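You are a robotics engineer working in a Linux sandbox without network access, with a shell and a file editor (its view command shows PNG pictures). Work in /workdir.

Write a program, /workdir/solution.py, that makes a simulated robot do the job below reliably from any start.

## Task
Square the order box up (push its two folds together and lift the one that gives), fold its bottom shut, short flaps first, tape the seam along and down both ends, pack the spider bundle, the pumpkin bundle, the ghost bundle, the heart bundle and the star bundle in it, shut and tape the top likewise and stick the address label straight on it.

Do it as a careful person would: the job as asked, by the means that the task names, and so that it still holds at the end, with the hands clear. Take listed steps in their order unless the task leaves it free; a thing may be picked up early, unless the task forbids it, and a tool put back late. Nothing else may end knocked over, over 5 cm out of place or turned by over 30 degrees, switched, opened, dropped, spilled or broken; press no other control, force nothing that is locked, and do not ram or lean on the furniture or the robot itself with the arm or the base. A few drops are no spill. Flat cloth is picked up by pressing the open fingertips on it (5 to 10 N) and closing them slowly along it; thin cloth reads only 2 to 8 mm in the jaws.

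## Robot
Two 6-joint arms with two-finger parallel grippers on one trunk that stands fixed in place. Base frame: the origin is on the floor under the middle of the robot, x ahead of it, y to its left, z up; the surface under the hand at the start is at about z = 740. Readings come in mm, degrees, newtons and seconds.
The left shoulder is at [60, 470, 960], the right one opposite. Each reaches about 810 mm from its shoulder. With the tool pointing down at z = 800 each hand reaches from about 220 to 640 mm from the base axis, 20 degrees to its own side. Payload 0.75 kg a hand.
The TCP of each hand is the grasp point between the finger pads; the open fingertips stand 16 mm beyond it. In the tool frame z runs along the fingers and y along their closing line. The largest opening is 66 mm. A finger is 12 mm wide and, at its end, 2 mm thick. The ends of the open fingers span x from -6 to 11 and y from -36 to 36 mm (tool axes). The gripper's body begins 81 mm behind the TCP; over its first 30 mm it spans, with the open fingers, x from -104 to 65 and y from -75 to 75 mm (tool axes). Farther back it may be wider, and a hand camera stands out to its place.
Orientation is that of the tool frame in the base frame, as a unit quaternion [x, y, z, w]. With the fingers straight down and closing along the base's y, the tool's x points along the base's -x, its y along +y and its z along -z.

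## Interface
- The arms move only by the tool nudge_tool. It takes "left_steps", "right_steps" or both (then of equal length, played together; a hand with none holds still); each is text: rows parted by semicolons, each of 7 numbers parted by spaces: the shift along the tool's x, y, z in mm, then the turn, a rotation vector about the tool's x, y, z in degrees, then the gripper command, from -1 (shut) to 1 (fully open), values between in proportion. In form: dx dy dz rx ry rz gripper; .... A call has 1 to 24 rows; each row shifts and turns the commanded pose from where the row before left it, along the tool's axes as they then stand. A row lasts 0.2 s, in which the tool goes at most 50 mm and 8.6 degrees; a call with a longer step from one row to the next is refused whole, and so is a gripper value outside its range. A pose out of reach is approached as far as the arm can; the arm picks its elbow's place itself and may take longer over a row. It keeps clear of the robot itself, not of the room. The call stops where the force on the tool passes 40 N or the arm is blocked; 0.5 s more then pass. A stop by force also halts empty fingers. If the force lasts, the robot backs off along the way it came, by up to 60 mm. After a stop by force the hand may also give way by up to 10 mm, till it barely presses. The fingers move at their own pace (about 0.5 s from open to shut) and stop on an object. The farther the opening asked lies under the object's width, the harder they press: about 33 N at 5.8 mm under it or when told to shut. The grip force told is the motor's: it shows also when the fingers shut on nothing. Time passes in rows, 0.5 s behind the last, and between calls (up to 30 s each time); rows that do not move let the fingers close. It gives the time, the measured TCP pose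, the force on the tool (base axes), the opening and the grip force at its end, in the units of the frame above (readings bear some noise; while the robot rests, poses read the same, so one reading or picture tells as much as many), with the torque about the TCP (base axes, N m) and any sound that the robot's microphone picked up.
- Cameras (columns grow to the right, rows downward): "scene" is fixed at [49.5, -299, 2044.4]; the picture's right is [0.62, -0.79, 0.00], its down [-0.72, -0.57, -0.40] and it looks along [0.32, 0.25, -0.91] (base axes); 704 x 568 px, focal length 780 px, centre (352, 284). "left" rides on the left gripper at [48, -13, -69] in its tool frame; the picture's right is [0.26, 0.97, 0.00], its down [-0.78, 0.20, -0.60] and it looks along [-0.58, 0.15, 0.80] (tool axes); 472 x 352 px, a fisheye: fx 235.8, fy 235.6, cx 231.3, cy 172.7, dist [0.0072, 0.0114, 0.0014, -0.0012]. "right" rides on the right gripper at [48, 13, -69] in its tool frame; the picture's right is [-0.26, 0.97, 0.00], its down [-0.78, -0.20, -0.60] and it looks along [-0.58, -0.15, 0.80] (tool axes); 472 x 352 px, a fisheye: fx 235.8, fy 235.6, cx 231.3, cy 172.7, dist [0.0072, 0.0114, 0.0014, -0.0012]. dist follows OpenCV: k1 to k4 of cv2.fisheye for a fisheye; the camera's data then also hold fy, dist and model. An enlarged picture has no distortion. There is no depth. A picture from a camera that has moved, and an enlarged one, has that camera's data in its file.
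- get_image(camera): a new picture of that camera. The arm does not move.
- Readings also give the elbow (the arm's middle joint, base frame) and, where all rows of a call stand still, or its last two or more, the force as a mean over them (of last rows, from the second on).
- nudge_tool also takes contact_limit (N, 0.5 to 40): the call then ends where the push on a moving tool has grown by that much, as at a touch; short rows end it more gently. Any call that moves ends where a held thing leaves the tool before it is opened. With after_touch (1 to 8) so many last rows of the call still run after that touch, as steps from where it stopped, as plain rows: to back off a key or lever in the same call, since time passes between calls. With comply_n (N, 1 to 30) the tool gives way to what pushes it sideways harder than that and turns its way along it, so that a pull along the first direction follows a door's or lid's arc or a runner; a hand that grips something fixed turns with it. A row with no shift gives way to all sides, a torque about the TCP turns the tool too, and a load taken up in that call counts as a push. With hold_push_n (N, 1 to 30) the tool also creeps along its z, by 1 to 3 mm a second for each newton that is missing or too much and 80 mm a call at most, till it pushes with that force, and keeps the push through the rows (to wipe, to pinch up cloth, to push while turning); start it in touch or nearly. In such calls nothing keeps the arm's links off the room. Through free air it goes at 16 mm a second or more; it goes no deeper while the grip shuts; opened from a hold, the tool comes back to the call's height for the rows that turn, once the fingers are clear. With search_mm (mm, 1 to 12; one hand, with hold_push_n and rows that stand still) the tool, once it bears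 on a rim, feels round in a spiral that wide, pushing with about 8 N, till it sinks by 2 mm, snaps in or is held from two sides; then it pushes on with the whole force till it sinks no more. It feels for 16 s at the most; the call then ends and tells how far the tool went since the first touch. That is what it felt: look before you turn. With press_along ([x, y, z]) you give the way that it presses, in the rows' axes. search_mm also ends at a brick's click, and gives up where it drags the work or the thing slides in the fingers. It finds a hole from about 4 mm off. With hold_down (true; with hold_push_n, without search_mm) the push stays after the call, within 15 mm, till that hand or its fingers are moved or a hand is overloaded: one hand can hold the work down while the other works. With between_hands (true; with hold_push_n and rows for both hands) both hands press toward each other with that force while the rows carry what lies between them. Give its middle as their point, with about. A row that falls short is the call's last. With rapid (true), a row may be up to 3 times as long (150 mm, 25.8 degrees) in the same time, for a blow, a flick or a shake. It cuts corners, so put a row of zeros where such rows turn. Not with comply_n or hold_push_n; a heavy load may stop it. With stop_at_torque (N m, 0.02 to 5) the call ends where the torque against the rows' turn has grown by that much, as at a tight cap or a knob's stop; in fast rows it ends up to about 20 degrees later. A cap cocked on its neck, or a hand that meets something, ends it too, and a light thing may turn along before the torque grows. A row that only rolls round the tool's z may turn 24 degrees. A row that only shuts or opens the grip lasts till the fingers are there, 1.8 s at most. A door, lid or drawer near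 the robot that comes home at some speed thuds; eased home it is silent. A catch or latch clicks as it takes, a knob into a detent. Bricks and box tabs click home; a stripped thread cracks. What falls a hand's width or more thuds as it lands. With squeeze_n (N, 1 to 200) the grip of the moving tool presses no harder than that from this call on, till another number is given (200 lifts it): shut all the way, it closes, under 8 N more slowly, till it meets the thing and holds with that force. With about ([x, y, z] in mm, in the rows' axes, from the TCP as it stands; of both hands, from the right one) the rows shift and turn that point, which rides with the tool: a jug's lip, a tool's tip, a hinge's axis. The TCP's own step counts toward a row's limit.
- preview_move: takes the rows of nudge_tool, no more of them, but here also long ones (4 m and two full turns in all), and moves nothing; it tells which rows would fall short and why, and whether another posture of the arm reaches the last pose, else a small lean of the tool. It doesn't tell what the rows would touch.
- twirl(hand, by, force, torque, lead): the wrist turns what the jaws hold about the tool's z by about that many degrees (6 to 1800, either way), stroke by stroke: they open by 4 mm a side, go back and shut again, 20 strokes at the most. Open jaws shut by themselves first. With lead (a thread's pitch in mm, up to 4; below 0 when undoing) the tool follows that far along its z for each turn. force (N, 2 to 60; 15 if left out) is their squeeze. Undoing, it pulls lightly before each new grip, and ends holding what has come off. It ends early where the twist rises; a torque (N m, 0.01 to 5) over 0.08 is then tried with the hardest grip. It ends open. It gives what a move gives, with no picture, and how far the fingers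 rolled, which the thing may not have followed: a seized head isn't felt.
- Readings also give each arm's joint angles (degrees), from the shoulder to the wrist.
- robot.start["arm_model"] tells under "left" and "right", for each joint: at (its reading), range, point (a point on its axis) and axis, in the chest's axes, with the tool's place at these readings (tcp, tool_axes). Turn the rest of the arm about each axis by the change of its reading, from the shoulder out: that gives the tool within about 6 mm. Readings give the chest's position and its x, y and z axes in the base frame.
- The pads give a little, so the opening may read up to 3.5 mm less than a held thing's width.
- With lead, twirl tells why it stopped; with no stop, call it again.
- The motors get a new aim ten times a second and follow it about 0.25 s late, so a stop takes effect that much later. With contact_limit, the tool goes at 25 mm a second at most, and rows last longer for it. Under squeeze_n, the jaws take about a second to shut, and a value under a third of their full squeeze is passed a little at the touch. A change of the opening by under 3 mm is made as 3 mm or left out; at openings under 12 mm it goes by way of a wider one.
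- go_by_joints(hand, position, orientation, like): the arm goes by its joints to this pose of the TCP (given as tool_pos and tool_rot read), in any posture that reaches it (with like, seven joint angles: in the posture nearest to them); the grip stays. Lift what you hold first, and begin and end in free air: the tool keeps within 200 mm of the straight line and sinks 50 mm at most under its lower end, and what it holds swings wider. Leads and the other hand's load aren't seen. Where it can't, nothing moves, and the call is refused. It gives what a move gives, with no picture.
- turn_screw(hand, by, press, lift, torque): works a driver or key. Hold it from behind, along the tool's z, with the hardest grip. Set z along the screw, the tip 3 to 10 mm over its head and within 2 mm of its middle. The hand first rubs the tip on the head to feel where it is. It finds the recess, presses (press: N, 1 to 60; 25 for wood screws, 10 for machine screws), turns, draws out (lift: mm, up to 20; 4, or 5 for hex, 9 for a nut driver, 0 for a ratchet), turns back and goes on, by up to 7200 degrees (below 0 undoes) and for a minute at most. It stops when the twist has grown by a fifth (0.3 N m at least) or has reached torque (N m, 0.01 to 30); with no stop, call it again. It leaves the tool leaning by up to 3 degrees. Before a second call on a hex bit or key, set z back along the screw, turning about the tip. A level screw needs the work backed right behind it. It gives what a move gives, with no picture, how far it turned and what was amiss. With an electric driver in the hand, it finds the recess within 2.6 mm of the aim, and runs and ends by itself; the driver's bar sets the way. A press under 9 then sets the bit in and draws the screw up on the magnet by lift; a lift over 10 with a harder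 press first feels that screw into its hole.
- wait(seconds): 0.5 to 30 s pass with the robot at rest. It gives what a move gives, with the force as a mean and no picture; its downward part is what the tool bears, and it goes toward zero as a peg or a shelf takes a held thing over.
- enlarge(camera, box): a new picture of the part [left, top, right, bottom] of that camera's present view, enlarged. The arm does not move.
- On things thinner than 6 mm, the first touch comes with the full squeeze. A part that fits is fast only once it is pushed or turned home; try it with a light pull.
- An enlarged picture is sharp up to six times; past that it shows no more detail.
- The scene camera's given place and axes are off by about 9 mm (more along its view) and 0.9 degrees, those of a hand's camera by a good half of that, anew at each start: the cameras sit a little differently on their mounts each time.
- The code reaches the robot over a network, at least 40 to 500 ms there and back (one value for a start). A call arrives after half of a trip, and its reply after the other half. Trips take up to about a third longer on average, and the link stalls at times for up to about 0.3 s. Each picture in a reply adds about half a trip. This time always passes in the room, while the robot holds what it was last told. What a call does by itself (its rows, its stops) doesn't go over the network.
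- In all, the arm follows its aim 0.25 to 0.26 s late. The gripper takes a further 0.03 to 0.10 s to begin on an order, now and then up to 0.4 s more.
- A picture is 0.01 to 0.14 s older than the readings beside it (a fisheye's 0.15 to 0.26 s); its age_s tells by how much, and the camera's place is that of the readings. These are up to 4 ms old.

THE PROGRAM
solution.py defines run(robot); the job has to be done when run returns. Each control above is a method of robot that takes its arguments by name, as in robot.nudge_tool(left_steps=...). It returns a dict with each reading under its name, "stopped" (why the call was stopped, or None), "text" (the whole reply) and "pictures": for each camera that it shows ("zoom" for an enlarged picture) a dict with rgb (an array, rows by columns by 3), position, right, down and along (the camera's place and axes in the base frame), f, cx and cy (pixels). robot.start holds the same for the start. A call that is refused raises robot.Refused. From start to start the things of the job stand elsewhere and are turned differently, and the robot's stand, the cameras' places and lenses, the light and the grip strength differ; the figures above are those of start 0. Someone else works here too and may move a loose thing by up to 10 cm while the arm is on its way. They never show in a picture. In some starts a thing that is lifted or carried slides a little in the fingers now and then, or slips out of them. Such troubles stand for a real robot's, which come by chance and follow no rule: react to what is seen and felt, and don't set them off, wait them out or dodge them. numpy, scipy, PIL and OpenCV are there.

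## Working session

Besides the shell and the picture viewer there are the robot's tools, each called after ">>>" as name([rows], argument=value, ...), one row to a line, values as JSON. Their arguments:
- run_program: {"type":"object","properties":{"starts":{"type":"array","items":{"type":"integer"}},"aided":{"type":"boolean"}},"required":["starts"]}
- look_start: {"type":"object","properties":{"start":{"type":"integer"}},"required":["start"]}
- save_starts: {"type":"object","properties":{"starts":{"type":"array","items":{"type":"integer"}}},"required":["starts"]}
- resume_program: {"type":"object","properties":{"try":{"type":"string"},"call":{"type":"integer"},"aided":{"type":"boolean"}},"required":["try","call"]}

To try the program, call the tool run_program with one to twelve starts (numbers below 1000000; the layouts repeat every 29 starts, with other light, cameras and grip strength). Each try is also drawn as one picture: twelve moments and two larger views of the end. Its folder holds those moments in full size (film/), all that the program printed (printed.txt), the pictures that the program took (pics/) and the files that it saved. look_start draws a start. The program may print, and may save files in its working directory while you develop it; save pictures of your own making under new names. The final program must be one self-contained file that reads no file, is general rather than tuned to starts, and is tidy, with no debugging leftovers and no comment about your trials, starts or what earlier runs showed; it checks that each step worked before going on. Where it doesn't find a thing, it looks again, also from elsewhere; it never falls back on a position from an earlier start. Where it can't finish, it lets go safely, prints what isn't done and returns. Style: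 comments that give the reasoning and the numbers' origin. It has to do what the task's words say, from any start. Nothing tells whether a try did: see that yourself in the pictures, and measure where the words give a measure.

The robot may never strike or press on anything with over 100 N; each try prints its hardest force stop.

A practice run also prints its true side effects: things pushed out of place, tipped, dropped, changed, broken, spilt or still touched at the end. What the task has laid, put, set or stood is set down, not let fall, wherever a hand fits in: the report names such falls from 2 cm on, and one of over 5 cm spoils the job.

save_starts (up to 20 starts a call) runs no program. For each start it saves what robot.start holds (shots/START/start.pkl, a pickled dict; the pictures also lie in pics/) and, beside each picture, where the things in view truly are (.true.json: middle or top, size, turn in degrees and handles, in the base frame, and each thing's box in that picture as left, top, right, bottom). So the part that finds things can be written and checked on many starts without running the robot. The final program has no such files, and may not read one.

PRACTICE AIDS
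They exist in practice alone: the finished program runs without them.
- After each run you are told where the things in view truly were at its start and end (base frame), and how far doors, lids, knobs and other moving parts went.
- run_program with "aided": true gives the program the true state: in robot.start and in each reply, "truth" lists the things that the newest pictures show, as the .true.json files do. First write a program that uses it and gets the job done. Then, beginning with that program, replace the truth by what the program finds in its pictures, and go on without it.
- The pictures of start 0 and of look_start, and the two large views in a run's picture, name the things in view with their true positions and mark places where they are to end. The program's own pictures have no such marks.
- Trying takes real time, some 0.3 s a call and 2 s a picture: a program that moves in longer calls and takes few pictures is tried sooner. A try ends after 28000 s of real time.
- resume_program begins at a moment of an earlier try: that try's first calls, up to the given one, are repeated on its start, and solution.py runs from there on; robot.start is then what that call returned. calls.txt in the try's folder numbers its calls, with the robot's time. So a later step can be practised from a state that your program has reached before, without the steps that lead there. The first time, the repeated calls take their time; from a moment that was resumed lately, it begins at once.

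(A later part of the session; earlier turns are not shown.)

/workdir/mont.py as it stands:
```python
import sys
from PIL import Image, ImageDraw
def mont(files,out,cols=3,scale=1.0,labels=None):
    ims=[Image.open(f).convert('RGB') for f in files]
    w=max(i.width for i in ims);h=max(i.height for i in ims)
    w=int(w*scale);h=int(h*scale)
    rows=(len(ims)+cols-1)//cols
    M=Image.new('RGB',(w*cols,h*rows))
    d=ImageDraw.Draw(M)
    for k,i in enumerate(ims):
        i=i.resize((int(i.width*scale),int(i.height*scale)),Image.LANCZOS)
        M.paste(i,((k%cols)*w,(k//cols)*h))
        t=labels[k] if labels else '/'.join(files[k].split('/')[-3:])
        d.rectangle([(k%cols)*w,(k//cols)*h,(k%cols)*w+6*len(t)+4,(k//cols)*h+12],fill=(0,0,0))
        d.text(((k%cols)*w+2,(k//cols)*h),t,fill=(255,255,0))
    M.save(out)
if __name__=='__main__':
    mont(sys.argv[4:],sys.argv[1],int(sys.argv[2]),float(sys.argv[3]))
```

>>> run_program(starts=[205,206,216,217,219,220,222,224], aided=true)

```text
start 205: the program crashed; ended at 252 s after 105 calls; force stops 0; side effects: none; picture: runs/089_start205/film.png
truly, at the start (base frame, mm): order box middle [449.0, -92.0, 742.0], turned -102.0 degrees; spider bundle middle [345.0, 327.0, 769.0], turned 8.0 degrees; order box inside top [410.0, -84.0, 818.0], turned -102.0 degrees; pumpkin bundle middle [311.0, 230.0, 769.0], turned 8.0 degrees; ghost bundle middle [404.0, 242.0, 769.0], turned 8.0 degrees; heart bundle middle [323.0, 136.0, 769.0], turned 8.0 degrees; star bundle middle [417.0, 148.0, 769.0], turned 8.0 degrees; address label middle [649.0, -311.0, 815.0], turned -86.0 degrees; order box left bottom flap middle [377.0, -42.0, 748.0], turned to 0.0 degrees (shut 90.0, open 0.0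); order box front bottom flap middle [367.0, -75.0, 742.0], turned to 0.0 degrees (shut 90.0, open 0.0); order picking board middle [358.0, 233.0, 747.0], turned 8.0 degrees; order box back bottom flap middle [336.0, -222.0, 751.0], turned to 0.0 degrees (shut 90.0, open 0.0); order box left wall middle [456.0, -58.0, 748.0], turned to 2.0 degrees (shut 90.0, open 0.0); order box back wall middle [418.0, -239.0, 751.0], turned to 178.0 degrees (shut 90.0, open 0.0); dust cap middle [535.0, 360.0, 760.0], turned -90.0 degrees; order box left top flap middle [534.0, -74.0, 748.0], turned to 0.0 degrees (shut 90.0, open 0.0)
truly, at the end (base frame, mm): order box middle [449.0, -92.0, 742.0], turned -102.0 degrees; spider bundle middle [345.0, 327.0, 769.0], turned 8.0 degrees; order box inside top [410.0, -84.0, 818.0], turned -102.0 degrees; pumpkin bundle middle [311.0, 230.0, 769.0], turned 8.0 degrees; ghost bundle middle [313.0, 12.0, 772.0], turned 1.0 degrees; heart bundle middle [323.0, 136.0, 769.0], turned 8.0 degrees; star bundle middle [417.0, 148.0, 769.0], turned 8.0 degrees; address label middle [649.0, -311.0, 815.0], turned -86.0 degrees; order box left bottom flap middle [377.0, -42.0, 748.0], turned to 0.0 degrees (shut 90.0, open 0.0); order box front bottom flap middle [367.0, -75.0, 742.0], turned to 0.0 degrees (shut 90.0, open 0.0); order box left wall middle [456.0, -58.0, 748.0], turned to 2.0 degrees (shut 90.0, open 0.0); order box left top flap middle [534.0, -74.0, 748.0], turned to 0.0 degrees (shut 90.0, open 0.0); order picking board middle [358.0, 233.0, 747.0], turned 8.0 degrees; order box front top flap middle [531.0, -109.0, 742.0], turned to 0.0 degrees (shut 90.0, open 0.0); order box back bottom flap middle [336.0, -222.0, 751.0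], turned to 0.0 degrees (shut 90.0, open 0.0); order box back wall middle [418.0, -239.0, 751.0], turned to 178.0 degrees (shut 90.0, open 0.0)
truly, parts that move: order box left bottom flap turns from 90 (shut) to 0 (open) degrees: 0 at the start, 0 to 0 on the way, 0 at the end; order box front bottom flap turns from 90 (shut) to 0 (open) degrees: 0 at the start, 0 to 0 on the way, 0 at the end; order box back bottom flap turns from 90 (shut) to 0 (open) degrees: 0 at the start, 0 to 0 on the way, 0 at the end; order box left wall turns from 90 (shut) to 0 (open) degrees: 2 at the start, 2 to 2 on the way, 2 at the end; order box back wall turns from 90 (shut) to 0 (open) degrees: 178 at the start, 178 to 178 on the way, 178 at the end; order box left top flap turns from 90 (shut) to 0 (open) degrees: 0 at the start, 0 to 0 on the way, 0 at the end; order box front top flap turns from 90 (shut) to 0 (open) degrees: 0 at the start, 0 to 0 on the way, 0 at the end; order box back top flap turns from 90 (shut) to 0 (open) degrees: 0 at the start, 0 to 0 on the way, 0 at the end
stood ghost ([398.0, 253.0, 786.0], None, 7.0, 90)
found True [397.5 254.8  96. ] 784.0
held 27 [340.6  13.6 829.7] ([308.0, 10.0, 836.0], None, 2.0, 90)
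Traceback (most recent call last):
  File "solution.py", line 2807, in run
    if DEV['extra']: DEV['extra'](job)
                     ~~~~~~~~~~~~^^^^^
  File "solution.py", line 2886, in _x
    raise RuntimeError('end of test')
RuntimeError: end of test

start 206: the program crashed; ended at 242 s after 97 calls; force stops 0; side effects: none; picture: runs/089_start206/film.png
truly, at the start (base frame, mm): order box middle [448.0, -119.0, 742.0], turned -107.0 degrees; spider bundle middle [550.0, 180.0, 769.0], turned -95.0 degrees; order box inside top [410.0, -107.0, 818.0], turned -107.0 degrees; pumpkin bundle middle [462.0, 234.0, 769.0], turned -95.0 degrees; ghost bundle middle [454.0, 140.0, 769.0], turned -95.0 degrees; heart bundle middle [367.0, 241.0, 769.0], turned -95.0 degrees; star bundle middle [359.0, 148.0, 769.0], turned -95.0 degrees; address label middle [624.0, -300.0, 815.0], turned -93.0 degrees; order picking board middle [455.0, 187.0, 747.0], turned -95.0 degrees; order box left bottom flap middle [382.0, -62.0, 748.0], turned to 0.0 degrees (shut 90.0, open 0.0); order box front bottom flap middle [368.0, -94.0, 742.0], turned to 0.0 degrees (shut 90.0, open 0.0); order box back bottom flap middle [323.0, -237.0, 751.0], turned to 0.0 degrees (shut 90.0, open 0.0); order box left wall middle [458.0, -86.0, 748.0], turned to 2.0 degrees (shut 90.0, open 0.0); order box back wall middle [403.0, -262.0, 751.0], turned to 178.0 degrees (shut 90.0, open 0.0); order box left top flap middle [535.0, -110.0, 748.0], turned to 0.0 degrees (shut 90.0, open 0.0); order box front top flap middle [528.0, -144.0, 742.0], turned to 0.0 degrees (shut 90.0, open 0.0)
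truly, at the end (base frame, mm): order box middle [448.0, -119.0, 742.0], turned -107.0 degrees; spider bundle middle [325.0, 39.0, 779.0], turned 177.0 degrees; order box inside top [410.0, -107.0, 818.0], turned -107.0 degrees; pumpkin bundle middle [462.0, 234.0, 769.0], turned -95.0 degrees; ghost bundle middle [454.0, 140.0, 769.0], turned -95.0 degrees; heart bundle middle [367.0, 241.0, 769.0], turned -95.0 degrees; star bundle middle [359.0, 148.0, 769.0], turned -95.0 degrees; address label middle [624.0, -300.0, 815.0], turned -93.0 degrees; order box left bottom flap middle [382.0, -62.0, 748.0], turned to 0.0 degrees (shut 90.0, open 0.0); order box front bottom flap middle [368.0, -94.0, 742.0], turned to 0.0 degrees (shut 90.0, open 0.0); order picking board middle [455.0, 187.0, 747.0], turned -95.0 degrees; order box left wall middle [458.0, -86.0, 748.0], turned to 2.0 degrees (shut 90.0, open 0.0); order box left top flap middle [535.0, -110.0, 748.0], turned to 0.0 degrees (shut 90.0, open 0.0); order box back bottom flap middle [323.0, -237.0, 751.0], turned to 0.0 degrees (shut 90.0, open 0.0); order box front top flap middle [528.0, -144.0, 742.0], turned to 0.0 degrees (shut 90.0, open 0.0); dust cap middle [535.0, 360.0, 760.0], turned -90.0 degrees
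truly, parts that move: order box left bottom flap turns from 90 (shut) to 0 (open) degrees: 0 at the start, 0 to 0 on the way, 0 at the end; order box front bottom flap turns from 90 (shut) to 0 (open) degrees: 0 at the start, 0 to 0 on the way, 0 at the end; order box back bottom flap turns from 90 (shut) to 0 (open) degrees: 0 at the start, 0 to 0 on the way, 0 at the end; order box left wall turns from 90 (shut) to 0 (open) degrees: 2 at the start, 2 to 2 on the way, 2 at the end; order box back wall turns from 90 (shut) to 0 (open) degrees: 178 at the start, 178 to 178 on the way, 178 at the end; order box left top flap turns from 90 (shut) to 0 (open) degrees: 0 at the start, 0 to 0 on the way, 0 at the end; order box front top flap turns from 90 (shut) to 0 (open) degrees: 0 at the start, 0 to 0 on the way, 0 at the end; order box back top flap turns from 90 (shut) to 0 (open) degrees: 0 at the start, 0 to 0 on the way, 0 at the end
stood spider ([551.0, 162.0, 793.0], None, 149.0, 90)
found True [553.1 159.1  60. ] 784.0
FAILED OutOfReach('the right hand cannot get to [351.  38. 804.]') [('go', 818), ('row_to', 763), ('posture', 753)]
Traceback (most recent call last):
  File "solution.py", line 2807, in run
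    if DEV['extra']: DEV['extra'](job)
                     ~~~~~~~~~~~~^^^^^
  File "solution.py", line 2886, in _x
    raise RuntimeError('end of test')
RuntimeError: end of test

start 216: the program crashed; ended at 251 s after 106 calls; force stops 0; side effects: none; picture: runs/089_start216/film.png
truly, at the start (base frame, mm): order box middle [496.0, -1.0, 742.0], turned -89.0 degrees; spider bundle middle [607.0, 237.0, 769.0], turned -91.0 degrees; order box inside top [457.0, -2.0, 818.0], turned -89.0 degrees; pumpkin bundle middle [516.0, 285.0, 769.0], turned -91.0 degrees; ghost bundle middle [514.0, 191.0, 769.0], turned -91.0 degrees; heart bundle middle [421.0, 287.0, 769.0], turned -91.0 degrees; star bundle middle [419.0, 193.0, 769.0], turned -91.0 degrees; address label middle [655.0, -239.0, 815.0], turned -103.0 degrees; order box front bottom flap middle [413.0, -2.0, 742.0], turned to 0.0 degrees (shut 90.0, open 0.0); order box left bottom flap middle [416.0, 33.0, 748.0], turned to 0.0 degrees (shut 90.0, open 0.0); order picking board middle [512.0, 238.0, 747.0], turned -91.0 degrees; order box back bottom flap middle [414.0, -152.0, 751.0], turned to 0.0 degrees (shut 90.0, open 0.0); order box left wall middle [496.0, 34.0, 748.0], turned to 2.0 degrees (shut 90.0, open 0.0); order box back wall middle [498.0, -151.0, 751.0], turned to 178.0 degrees (shut 90.0, open 0.0); dust cap middle [585.0, 410.0, 760.0], turned -90.0 degrees; order box left top flap middle [576.0, 35.0, 748.0], turned to 0.0 degrees (shut 90.0, open 0.0)
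truly, at the end (base frame, mm): order box middle [498.0, -1.0, 742.0], turned -90.0 degrees; spider bundle middle [607.0, 237.0, 769.0], turned -91.0 degrees; order box inside top [458.0, -2.0, 818.0], turned -90.0 degrees; pumpkin bundle middle [516.0, 285.0, 769.0], turned -91.0 degrees; ghost bundle middle [514.0, 191.0, 769.0], turned -91.0 degrees; heart bundle middle [357.0, 70.0, 769.0], turned 24.0 degrees; star bundle middle [419.0, 193.0, 769.0], turned -91.0 degrees; address label middle [655.0, -239.0, 815.0], turned -103.0 degrees; order box left bottom flap middle [418.0, 34.0, 748.0], turned to 0.0 degrees (shut 90.0, open 0.0); order box front bottom flap middle [414.0, -2.0, 742.0], turned to 0.0 degrees (shut 90.0, open 0.0); order box left wall middle [498.0, 34.0, 748.0], turned to 2.0 degrees (shut 90.0, open 0.0); order box back bottom flap middle [414.0, -151.0, 751.0], turned to 0.0 degrees (shut 90.0, open 0.0); order box left top flap middle [578.0, 34.0, 748.0], turned to 0.0 degrees (shut 90.0, open 0.0); order picking board middle [512.0, 238.0, 747.0], turned -91.0 degrees; order box front top flap middle [582.0, -1.0, 742.0], turned to 0.0 degrees (shut 90.0, open 0.0); order box right bottom flap middle [418.0, -187.0, 744.0], turned to -0.0 degrees (shut 90.0, open 0.0)
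truly, parts that move: order box front bottom flap turns from 90 (shut) to 0 (open) degrees: 0 at the start, 0 to 0 on the way, 0 at the end; order box left bottom flap turns from 90 (shut) to 0 (open) degrees: 0 at the start, 0 to 0 on the way, 0 at the end; order box back bottom flap turns from 90 (shut) to 0 (open) degrees: 0 at the start, 0 to 0 on the way, 0 at the end; order box left wall turns from 90 (shut) to 0 (open) degrees: 2 at the start, 2 to 2 on the way, 2 at the end; order box back wall turns from 90 (shut) to 0 (open) degrees: 178 at the start, 178 to 178 on the way, 178 at the end; order box left top flap turns from 90 (shut) to 0 (open) degrees: 0 at the start, 0 to 0 on the way, 0 at the end; order box front top flap turns from 90 (shut) to 0 (open) degrees: 0 at the start, 0 to 0 on the way, 0 at the end; order box back top flap turns from 90 (shut) to 0 (open) degrees: 0 at the start, 0 to 0 on the way, 0 at the end
stood heart ([412.0, 292.0, 780.0], None, -175.0, 90)
found True [416.4 295.2   6. ] 784.0
held 30 [346.2  62.8 828.2] ([355.0, 65.0, 829.0], None, 26.0, 90)
Traceback (most recent call last):
  File "solution.py", line 2807, in run
    if DEV['extra']: DEV['extra'](job)
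                     ~~~~~~~~~~~~^^^^^
  File "solution.py", line 2886, in _x
    raise RuntimeError('end of test')
RuntimeError: end of test

start 217: the program crashed; ended at 252 s after 102 calls; force stops 0; side effects: none; picture: runs/089_start217/film.png
truly, at the start (base frame, mm): spider bundle middle [592.0, 190.0, 769.0], turned -89.0 degrees; order box inside top [443.0, -61.0, 818.0], turned -95.0 degrees; pumpkin bundle middle [499.0, 235.0, 769.0], turned -89.0 degrees; ghost bundle middle [501.0, 141.0, 769.0], turned -89.0 degrees; heart bundle middle [404.0, 233.0, 769.0], turned -89.0 degrees; star bundle middle [406.0, 139.0, 769.0], turned -89.0 degrees; address label middle [665.0, -283.0, 815.0], turned -90.0 degrees; order box back bottom flap middle [387.0, -207.0, 751.0], turned to 0.0 degrees (shut 90.0, open 0.0); order box back wall middle [470.0, -214.0, 751.0], turned to 178.0 degrees (shut 90.0, open 0.0); order box front bottom flap middle [399.0, -57.0, 742.0], turned to 0.0 degrees (shut 90.0, open 0.0); order box left bottom flap middle [406.0, -23.0, 748.0], turned to 0.0 degrees (shut 90.0, open 0.0); order box left wall middle [486.0, -29.0, 748.0], turned to 2.0 degrees (shut 90.0, open 0.0); order box back top flap middle [554.0, -221.0, 751.0], turned to 0.0 degrees (shut 90.0, open 0.0); order box front top flap middle [566.0, -71.0, 742.0], turned to 0.0 degrees (shut 90.0, open 0.0); order box left top flap middle [566.0, -36.0, 748.0], turned to 0.0 degrees (shut 90.0, open 0.0); order picking board middle [497.0, 188.0, 747.0], turned -89.0 degrees
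truly, at the end (base frame, mm): order box middle [483.0, -64.0, 742.0], turned -95.0 degrees; spider bundle middle [592.0, 190.0, 769.0], turned -89.0 degrees; order box inside top [444.0, -61.0, 819.0], turned -95.0 degrees; pumpkin bundle middle [499.0, 235.0, 769.0], turned -89.0 degrees; ghost bundle middle [315.0, 52.0, 765.0], turned -15.0 degrees; heart bundle middle [404.0, 233.0, 769.0], turned -89.0 degrees; star bundle middle [406.0, 139.0, 769.0], turned -89.0 degrees; address label middle [665.0, -283.0, 815.0], turned -90.0 degrees; order box left bottom flap middle [406.0, -23.0, 748.0], turned to 0.4 degrees (shut 90.0, open 0.0); order box front bottom flap middle [399.0, -57.0, 742.0], turned to -0.0 degrees (shut 90.0, open 0.0); order box left wall middle [486.0, -29.0, 748.0], turned to 2.0 degrees (shut 90.0, open 0.0); order picking board middle [497.0, 188.0, 747.0], turned -89.0 degrees; order box back bottom flap middle [387.0, -207.0, 751.0], turned to 0.0 degrees (shut 90.0, open 0.0); order box left top flap middle [566.0, -36.0, 748.0], turned to 0.0 degrees (shut 90.0, open 0.0); order box front top flap middle [567.0, -71.0, 742.0], turned to 0.0 degrees (shut 90.0, open 0.0); order box right bottom flap middle [388.0, -242.0, 744.0], turned to -0.0 degrees (shut 90.0, open 0.0)
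truly, parts that move: order box back bottom flap turns from 90 (shut) to 0 (open) degrees: 0 at the start, 0 to 0 on the way, 0 at the end; order box back wall turns from 90 (shut) to 0 (open) degrees: 178 at the start, 178 to 178 on the way, 178 at the end; order box front bottom flap turns from 90 (shut) to 0 (open) degrees: 0 at the start, 0 to 0 on the way, -0 at the end; order box left bottom flap turns from 90 (shut) to 0 (open) degrees: 0 at the start, 0 to 0.4 on the way, 0.4 at the end; order box left wall turns from 90 (shut) to 0 (open) degrees: 2 at the start, 2 to 2 on the way, 2 at the end; order box back top flap turns from 90 (shut) to 0 (open) degrees: 0 at the start, 0 to 0 on the way, 0 at the end; order box front top flap turns from 90 (shut) to 0 (open) degrees: 0 at the start, 0 to 0 on the way, 0 at the end; order box left top flap turns from 90 (shut) to 0 (open) degrees: 0 at the start, 0 to 0 on the way, 0 at the end
stood ghost ([506.0, 154.0, 786.0], None, -28.0, 90)
found True [510.9 163.2  60. ] 784.0
held 30 [308.6  52.7 828. ] ([312.0, 52.0, 826.0], None, -13.0, 91)
Traceback (most recent call last):
  File "solution.py", line 2807, in run
    if DEV['extra']: DEV['extra'](job)
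                     ~~~~~~~~~~~~^^^^^
  File "solution.py", line 2886, in _x
    raise RuntimeError('end of test')
RuntimeError: end of test

start 219: the program crashed; ended at 238 s after 94 calls; force stops 0; side effects: none; picture: runs/089_start219/film.png
truly, at the start (base frame, mm): order box middle [445.0, -82.0, 742.0], turned -82.0 degrees; spider bundle middle [439.0, 152.0, 769.0], turned 103.0 degrees; order box inside top [406.0, -88.0, 818.0], turned -82.0 degrees; pumpkin bundle middle [539.0, 126.0, 769.0], turned 103.0 degrees; ghost bundle middle [518.0, 218.0, 769.0], turned 103.0 degrees; heart bundle middle [632.0, 148.0, 769.0], turned 103.0 degrees; star bundle middle [611.0, 239.0, 769.0], turned 103.0 degrees; address label middle [628.0, -279.0, 815.0], turned -91.0 degrees; order box back bottom flap middle [383.0, -242.0, 751.0], turned to 0.0 degrees (shut 90.0, open 0.0); order box front bottom flap middle [362.0, -94.0, 742.0], turned to 0.0 degrees (shut 90.0, open 0.0); order box back wall middle [466.0, -231.0, 751.0], turned to 178.0 degrees (shut 90.0, open 0.0); order box left bottom flap middle [361.0, -59.0, 748.0], turned to 0.0 degrees (shut 90.0, open 0.0); order box left wall middle [440.0, -47.0, 748.0], turned to 2.0 degrees (shut 90.0, open 0.0); order box back top flap middle [549.0, -219.0, 751.0], turned to 0.0 degrees (shut 90.0, open 0.0); order box front top flap middle [528.0, -70.0, 742.0], turned to 0.0 degrees (shut 90.0, open 0.0); order box left top flap middle [519.0, -36.0, 748.0], turned to 0.0 degrees (shut 90.0, open 0.0)
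truly, at the end (base frame, mm): order box middle [445.0, -82.0, 742.0], turned -82.0 degrees; spider bundle middle [324.0, 81.0, 780.0], turned -154.0 degrees; order box inside top [406.0, -88.0, 818.0], turned -82.0 degrees; pumpkin bundle middle [539.0, 126.0, 769.0], turned 103.0 degrees; ghost bundle middle [518.0, 218.0, 769.0], turned 103.0 degrees; heart bundle middle [632.0, 148.0, 769.0], turned 103.0 degrees; star bundle middle [611.0, 239.0, 769.0], turned 103.0 degrees; address label middle [628.0, -279.0, 815.0], turned -91.0 degrees; order box left bottom flap middle [361.0, -59.0, 748.0], turned to 0.0 degrees (shut 90.0, open 0.0); order box left wall middle [440.0, -47.0, 748.0], turned to 2.0 degrees (shut 90.0, open 0.0); order box front bottom flap middle [362.0, -94.0, 742.0], turned to 0.0 degrees (shut 90.0, open 0.0); order box left top flap middle [519.0, -36.0, 748.0], turned to 0.0 degrees (shut 90.0, open 0.0); order picking board middle [532.0, 173.0, 747.0], turned 103.0 degrees; order box front top flap middle [528.0, -70.0, 742.0], turned to 0.0 degrees (shut 90.0, open 0.0); dust cap middle [535.0, 360.0, 760.0], turned -90.0 degrees; order box back bottom flap middle [383.0, -242.0, 751.0], turned to 0.0 degrees (shut 90.0, open 0.0)
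truly, parts that move: order box back bottom flap turns from 90 (shut) to 0 (open) degrees: 0 at the start, 0 to 0 on the way, 0 at the end; order box front bottom flap turns from 90 (shut) to 0 (open) degrees: 0 at the start, 0 to 0 on the way, 0 at the end; order box back wall turns from 90 (shut) to 0 (open) degrees: 178 at the start, 178 to 178 on the way, 178 at the end; order box left bottom flap turns from 90 (shut) to 0 (open) degrees: 0 at the start, 0 to 0 on the way, 0 at the end; order box left wall turns from 90 (shut) to 0 (open) degrees: 2 at the start, 2 to 2 on the way, 2 at the end; order box back top flap turns from 90 (shut) to 0 (open) degrees: 0 at the start, 0 to 0 on the way, 0 at the end; order box front top flap turns from 90 (shut) to 0 (open) degrees: 0 at the start, 0 to 0 on the way, 0 at the end; order box left top flap turns from 90 (shut) to 0 (open) degrees: 0 at the start, 0 to 0 on the way, 0 at the end
stood spider ([426.0, 139.0, 793.0], None, 161.0, 90)
found True [426.8 134.6  72. ] 784.0
held 29 [321.8  76.2 827.3] ([323.0, 79.0, 841.0], None, -169.0, 89)
Traceback (most recent call last):
  File "solution.py", line 2807, in run
    if DEV['extra']: DEV['extra'](job)
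                     ~~~~~~~~~~~~^^^^^
  File "solution.py", line 2886, in _x
    raise RuntimeError('end of test')
RuntimeError: end of test

start 220: the program crashed; ended at 258 s after 84 calls; force stops 0; side effects: pumpkin bundle is still touched; picture: runs/089_start220/film.png
truly, at the start (base frame, mm): order box middle [444.0, -106.0, 742.0], turned -88.0 degrees; spider bundle middle [357.0, 115.0, 769.0], turned 171.0 degrees; order box inside top [404.0, -108.0, 818.0], turned -88.0 degrees; pumpkin bundle middle [418.0, 198.0, 769.0], turned 171.0 degrees; ghost bundle middle [325.0, 214.0, 769.0], turned 171.0 degrees; heart bundle middle [433.0, 292.0, 769.0], turned 171.0 degrees; star bundle middle [340.0, 307.0, 769.0], turned 171.0 degrees; address label middle [628.0, -270.0, 815.0], turned -93.0 degrees; order picking board middle [372.0, 209.0, 747.0], turned 171.0 degrees; order box left bottom flap middle [362.0, -74.0, 748.0], turned to 0.0 degrees (shut 90.0, open 0.0); order box front bottom flap middle [360.0, -109.0, 742.0], turned to 0.0 degrees (shut 90.0, open 0.0); order box left wall middle [442.0, -71.0, 748.0], turned to 2.0 degrees (shut 90.0, open 0.0); order box back bottom flap middle [366.0, -259.0, 751.0], turned to 0.0 degrees (shut 90.0, open 0.0); order box left top flap middle [522.0, -68.0, 748.0], turned to 0.0 degrees (shut 90.0, open 0.0); order box front top flap middle [527.0, -103.0, 742.0], turned to 0.0 degrees (shut 90.0, open 0.0); dust cap middle [535.0, 360.0, 760.0], turned -90.0 degrees
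truly, at the end (base frame, mm): order box middle [444.0, -106.0, 742.0], turned -88.0 degrees; spider bundle middle [357.0, 115.0, 769.0], turned 171.0 degrees; order box inside top [404.0, -108.0, 818.0], turned -88.0 degrees; pumpkin bundle middle [427.0, 185.0, 769.0], turned 170.0 degrees; ghost bundle middle [326.0, 204.0, 786.0], turned 171.0 degrees; heart bundle middle [433.0, 292.0, 769.0], turned 171.0 degrees; star bundle middle [341.0, 307.0, 769.0], turned 171.0 degrees; address label middle [628.0, -270.0, 815.0], turned -93.0 degrees; order picking board middle [372.0, 209.0, 747.0], turned 171.0 degrees; dust cap middle [535.0, 360.0, 760.0], turned -90.0 degrees; focus lens middle [600.0, 360.0, 763.0], turned -90.0 degrees; spacer ring middle [535.0, 430.0, 764.0], turned -90.0 degrees; lens parts board middle [600.0, 395.0, 751.0], turned -90.0 degrees; order box left wall middle [442.0, -71.0, 748.0], turned to 2.0 degrees (shut 90.0, open 0.0); order box left bottom flap middle [362.0, -74.0, 748.0], turned to 0.0 degrees (shut 90.0, open 0.0); seal ring middle [600.0, 430.0, 763.0], turned -90.0 degrees
truly, parts that move: order box left bottom flap turns from 90 (shut) to 0 (open) degrees: 0 at the start, 0 to 0 on the way, 0 at the end; order box front bottom flap turns from 90 (shut) to 0 (open) degrees: 0 at the start, 0 to 0 on the way, 0 at the end; order box left wall turns from 90 (shut) to 0 (open) degrees: 2 at the start, 2 to 2 on the way, 2 at the end; order box back bottom flap turns from 90 (shut) to 0 (open) degrees: 0 at the start, 0 to 0 on the way, 0 at the end; order box left top flap turns from 90 (shut) to 0 (open) degrees: 0 at the start, 0 to 0 on the way, 0 at the end; order box front top flap turns from 90 (shut) to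 0 (open) degrees: 0 at the start, 0 to 0 on the way, 0 at the end; order box back wall turns from 90 (shut) to 0 (open) degrees: 178 at the start, 178 to 178 on the way, 178 at the end; order box back top flap turns from 90 (shut) to 0 (open) degrees: 0 at the start, 0 to 0 on the way, 0 at the end
stood ghost ([326.0, 204.0, 786.0], None, 171.0, 90)
found True [329.1 198.6  84. ] 784.0
FAILED Trouble('a finger has landed on the ghost bundle') [('_x', 2879), ('hand_over', 2588), ('take_bundle', 2559)]
Traceback (most recent call last):
  File "solution.py", line 2807, in run
    if DEV['extra']: DEV['extra'](job)
                     ~~~~~~~~~~~~^^^^^
  File "solution.py", line 2886, in _x
    raise RuntimeError('end of test')
RuntimeError: end of test

start 222: the program crashed; ended at 266 s after 106 calls; force stops 0; side effects: none; picture: runs/089_start222/film.png
truly, at the start (base frame, mm): order box middle [463.0, -9.0, 742.0], turned -91.0 degrees; spider bundle middle [544.0, 229.0, 769.0], turned -97.0 degrees; order box inside top [424.0, -8.0, 818.0], turned -91.0 degrees; pumpkin bundle middle [459.0, 287.0, 769.0], turned -97.0 degrees; ghost bundle middle [446.0, 194.0, 769.0], turned -97.0 degrees; heart bundle middle [364.0, 299.0, 769.0], turned -97.0 degrees; star bundle middle [352.0, 206.0, 769.0], turned -97.0 degrees; address label middle [654.0, -234.0, 815.0], turned -113.0 degrees; order box back bottom flap middle [377.0, -157.0, 751.0], turned to 0.0 degrees (shut 90.0, open 0.0); order box front bottom flap middle [379.0, -8.0, 742.0], turned to 0.0 degrees (shut 90.0, open 0.0); order box left bottom flap middle [384.0, 28.0, 748.0], turned to 0.0 degrees (shut 90.0, open 0.0); order box back wall middle [461.0, -159.0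, 751.0], turned to 178.0 degrees (shut 90.0, open 0.0); order box left wall middle [464.0, 26.0, 748.0], turned to 2.0 degrees (shut 90.0, open 0.0); order picking board middle [450.0, 241.0, 747.0], turned -97.0 degrees; order box back top flap middle [544.0, -160.0, 751.0], turned to 0.0 degrees (shut 90.0, open 0.0); order box front top flap middle [547.0, -10.0, 742.0], turned to 0.0 degrees (shut 90.0, open 0.0)
truly, at the end (base frame, mm): order box middle [463.0, -9.0, 742.0], turned -91.0 degrees; spider bundle middle [544.0, 229.0, 769.0], turned -97.0 degrees; order box inside top [424.0, -8.0, 819.0], turned -91.0 degrees; pumpkin bundle middle [459.0, 287.0, 769.0], turned -97.0 degrees; ghost bundle middle [446.0, 194.0, 769.0], turned -97.0 degrees; heart bundle middle [313.0, 71.0, 767.0], turned -157.0 degrees; star bundle middle [352.0, 206.0, 769.0], turned -97.0 degrees; address label middle [654.0, -234.0, 815.0], turned -113.0 degrees; order box left bottom flap middle [384.0, 28.0, 748.0], turned to 0.4 degrees (shut 90.0, open 0.0); order box front bottom flap middle [380.0, -7.0, 742.0], turned to -0.0 degrees (shut 90.0, open 0.0); order box left wall middle [464.0, 26.0, 748.0], turned to 2.0 degrees (shut 90.0, open 0.0); order picking board middle [450.0, 241.0, 747.0], turned -97.0 degrees; order box left top flap middle [544.0, 25.0, 748.0], turned to 0.0 degrees (shut 90.0, open 0.0); order box back bottom flap middle [377.0, -157.0, 751.0], turned to 0.0 degrees (shut 90.0, open 0.0); order box front top flap middle [547.0, -11.0, 742.0], turned to 0.0 degrees (shut 90.0, open 0.0); order box back wall middle [461.0, -159.0, 751.0], turned to 178.0 degrees (shut 90.0, open 0.0)
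truly, parts that move: order box back bottom flap turns from 90 (shut) to 0 (open) degrees: 0 at the start, 0 to 0 on the way, 0 at the end; order box front bottom flap turns from 90 (shut) to 0 (open) degrees: 0 at the start, 0 to 0 on the way, -0 at the end; order box left bottom flap turns from 90 (shut) to 0 (open) degrees: 0 at the start, 0 to 0.4 on the way, 0.4 at the end; order box back wall turns from 90 (shut) to 0 (open) degrees: 178 at the start, 178 to 178 on the way, 178 at the end; order box left wall turns from 90 (shut) to 0 (open) degrees: 2 at the start, 2 to 2 on the way, 2 at the end; order box back top flap turns from 90 (shut) to 0 (open) degrees: 0 at the start, 0 to 0 on the way, 0 at the end; order box front top flap turns from 90 (shut) to 0 (open) degrees: 0 at the start, 0 to 0 on the way, 0 at the end; order box left top flap turns from 90 (shut) to 0 (open) degrees: 0 at the start, 0 to 0 on the way, 0 at the end
stood heart ([359.0, 305.0, 780.0], None, 174.0, 90)
found True [360.1 298.   84. ] 784.0
held 29 [321.2  71.7 829. ] ([310.0, 71.0, 828.0], None, -159.0, 90)
Traceback (most recent call last):
  File "solution.py", line 2807, in run
    if DEV['extra']: DEV['extra'](job)
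                     ~~~~~~~~~~~~^^^^^
  File "solution.py", line 2886, in _x
    raise RuntimeError('end of test')
RuntimeError: end of test

start 224: the program crashed; ended at 259 s after 101 calls; force stops 0; side effects: none; picture: runs/089_start224/film.png
truly, at the start (base frame, mm): order box middle [479.0, -51.0, 742.0], turned -70.0 degrees; spider bundle middle [532.0, 210.0, 769.0], turned -88.0 degrees; order box inside top [441.0, -64.0, 818.0], turned -70.0 degrees; pumpkin bundle middle [439.0, 254.0, 769.0], turned -88.0 degrees; ghost bundle middle [442.0, 160.0, 769.0], turned -88.0 degrees; heart bundle middle [344.0, 251.0, 769.0], turned -88.0 degrees; star bundle middle [347.0, 157.0, 769.0], turned -88.0 degrees; address label middle [652.0, -331.0, 815.0], turned -89.0 degrees; order picking board middle [437.0, 207.0, 747.0], turned -88.0 degrees; dust cap middle [535.0, 360.0, 760.0], turned -90.0 degrees; order box left bottom flap middle [391.0, -45.0, 748.0], turned to 0.0 degrees (shut 90.0, open 0.0); order box front bottom flap middle [400.0, -79.0, 742.0], turned to 0.0 degrees (shut 90.0, open 0.0); spacer ring middle [535.0, 430.0, 764.0], turned -90.0 degrees; focus lens middle [600.0, 360.0, 763.0], turned -90.0 degrees; order box left wall middle [467.0, -18.0, 748.0], turned to 2.0 degrees (shut 90.0, open 0.0); order box back bottom flap middle [450.0, -220.0, 751.0], turned to 0.0 degrees (shut 90.0, open 0.0)
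truly, at the end (base frame, mm): order box middle [479.0, -51.0, 742.0], turned -70.0 degrees; spider bundle middle [532.0, 210.0, 769.0], turned -88.0 degrees; order box inside top [441.0, -64.0, 818.0], turned -70.0 degrees; pumpkin bundle middle [439.0, 254.0, 769.0], turned -88.0 degrees; ghost bundle middle [322.0, 47.0, 772.0], turned -2.0 degrees; heart bundle middle [344.0, 251.0, 769.0], turned -88.0 degrees; star bundle middle [347.0, 157.0, 769.0], turned -88.0 degrees; address label middle [652.0, -331.0, 815.0], turned -89.0 degrees; order box left bottom flap middle [391.0, -45.0, 748.0], turned to 0.0 degrees (shut 90.0, open 0.0); order box left wall middle [467.0, -18.0, 748.0], turned to 2.0 degrees (shut 90.0, open 0.0); order box front bottom flap middle [400.0, -79.0, 742.0], turned to 0.0 degrees (shut 90.0, open 0.0); order picking board middle [437.0, 207.0, 747.0], turned -88.0 degrees; order box left top flap middle [542.0, 9.0, 748.0], turned to 0.0 degrees (shut 90.0, open 0.0); order box front top flap middle [558.0, -23.0, 742.0], turned to 0.0 degrees (shut 90.0, open 0.0); order box back bottom flap middle [450.0, -220.0, 751.0], turned to 0.0 degrees (shut 90.0, open 0.0); order box back wall middle [529.0, -192.0, 751.0], turned to 178.0 degrees (shut 90.0, open 0.0)
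truly, parts that move: order box left bottom flap turns from 90 (shut) to 0 (open) degrees: 0 at the start, 0 to 0 on the way, 0 at the end; order box front bottom flap turns from 90 (shut) to 0 (open) degrees: 0 at the start, 0 to 0 on the way, 0 at the end; order box left wall turns from 90 (shut) to 0 (open) degrees: 2 at the start, 2 to 2 on the way, 2 at the end; order box back bottom flap turns from 90 (shut) to 0 (open) degrees: 0 at the start, 0 to 0 on the way, 0 at the end; order box back wall turns from 90 (shut) to 0 (open) degrees: 178 at the start, 178 to 178 on the way, 178 at the end; order box left top flap turns from 90 (shut) to 0 (open) degrees: 0 at the start, 0 to 0 on the way, 0 at the end; order box front top flap turns from 90 (shut) to 0 (open) degrees: 0 at the start, 0 to 0 on the way, 0 at the end; order box back top flap turns from 90 (shut) to 0 (open) degrees: 0 at the start, 0 to 0 on the way, 0 at the end
stood ghost ([447.0, 163.0, 786.0], None, -59.0, 90)
found True [446.  157.3  30. ] 784.0
held 30 [339.8  33.8 825. ] ([314.0, 41.0, 830.0], None, -3.0, 91)
Traceback (most recent call last):
  File "solution.py", line 2807, in run
    if DEV['extra']: DEV['extra'](job)
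                     ~~~~~~~~~~~~^^^^^
  File "solution.py", line 2886, in _x
    raise RuntimeError('end of test')
RuntimeError: end of test
```

```bash
cd /workdir; for s in 205 206 220 224; do echo == $s; grep -n "on edge\|seen\|how\|refine" runs/089_start$s/log.txt | tail -9 | cut -c1-140; done; grep "take_bundle\|settle" runs/089_start220/log.txt | tail -5 | cut -c1-200; python3 mont.py v/a.png 4 0.85 $(for s in 205 206 220 224; do ls runs/089_start$s/fit_*.jpg | tail -2; done)
```

```text
== 205
172:72 seen ghost [396.3 261.3 105. ] ([398.0, 253.0, 786.0], None, 7.0, 90)
174:74 refine ghost [435.  262.2  99. ] 0.45
175:74 seen ghost [435.  262.2  99. ] ([398.0, 253.0, 786.0], None, 7.0, 90)
177:76 refine ghost [422.6 265.9  96. ] 0.51
178:76 seen ghost [422.6 265.9  96. ] ([398.0, 253.0, 786.0], None, 7.0, 90)
192:91 refine ghost [329.   16.7  99. ] 0.51
193:91 seen ghost [329.   16.7  99. ] ([313.0, 18.0, 772.0], None, 9.0, 90)
195:93 refine ghost [337.6  14.1 102. ] 0.48
196:93 seen ghost [337.6  14.1 102. ] ([313.0, 18.0, 772.0], None, 9.0, 90)
== 206
173:75 how (0, 23, 0, 0) 8.95
175:77 refine spider [547.  166.3  63. ] 0.60
176:77 seen spider [547.  166.3  63. ] ([551.0, 162.0, 793.0], None, 149.0, 90)
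192:93 refine spider [358.7  31.1  99. ] 0.49
193:93 seen spider [358.7  31.1  99. ] ([325.0, 39.0, 779.0], None, 177.0, 90)
195:95 refine spider [319.   33.4  51. ] 0.45
196:95 seen spider [319.   33.4  51. ] ([325.0, 39.0, 779.0], None, 177.0, 90)
198:97 refine spider [358.4  27.3   3. ] 0.45
199:97 seen spider [358.4  27.3   3. ] ([325.0, 39.0, 779.0], None, 177.0, 90)
== 220
166:71 refine spider [357.9 114.9 172. ] 0.74
169:71 on edge [329.1 198.6  84. ] 0.7633859515190125
171:71 how (0, 23, 0, 0) 8.95
173:74 refine ghost [368.5 197.4  72. ] 0.44
174:74 seen ghost [368.5 197.4  72. ] ([326.0, 204.0, 786.0], None, 171.0, 90)
176:76 refine ghost [387.6 199.7  24. ] 0.47
177:76 seen ghost [387.6 199.7  24. ] ([326.0, 204.0, 786.0], None, 171.0, 90)
179:78 refine ghost [399.  213.9  -9. ] 0.53
180:78 seen ghost [399.  213.9  -9. ] ([326.0, 204.0, 786.0], None, 171.0, 90)
== 224
166:73 refine spider [523.5 201.  272. ] 0.62
169:73 on edge [446.  157.3  30. ] 0.7595030665397644
171:73 how (0, 23, 0, 0) 8.95
173:75 refine ghost [446.2 158.2  42. ] 0.54
174:75 seen ghost [446.2 158.2  42. ] ([447.0, 163.0, 786.0], None, -59.0, 90)
176:77 refine ghost [448.5 157.7  36. ] 0.52
177:77 seen ghost [448.5 157.7  36. ] ([447.0, 163.0, 786.0], None, -59.0, 90)
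190:90 refine ghost [337.7  36.7  84. ] 0.63
191:90 seen ghost [337.7  36.7  84. ] ([319.0, 44.0, 772.0], None, 0.0, 90)
80 take_bundle/settle l [400 222 797] err [ 0.   0.3 -0.4] F [-5  1  0] w 66 q [  25   24  111   35   43 -101]
81 hand_over/take_bundle l [409 206 783] err [11. -2. 18.] F [-8  9 24] w 65 q [  26   26  110   38   38 -103]
82 take_bundle/settle l [411 203 783] err [13.1 -4.5 17.9] F [-8  7 21] w 65 q [  26   27  110   38   38 -102]
83 take_bundle/settle l [411 203 783] err [13.2 -4.9 17.7] F [-5  6 19] w 65 q [  26   27  110   38   38 -103]
84 take_bundle/settle l [411 202 783] err [13.  -5.5 18. ] F [-3  4 17] w 66 q [  27   27  110   38   39 -103]
```

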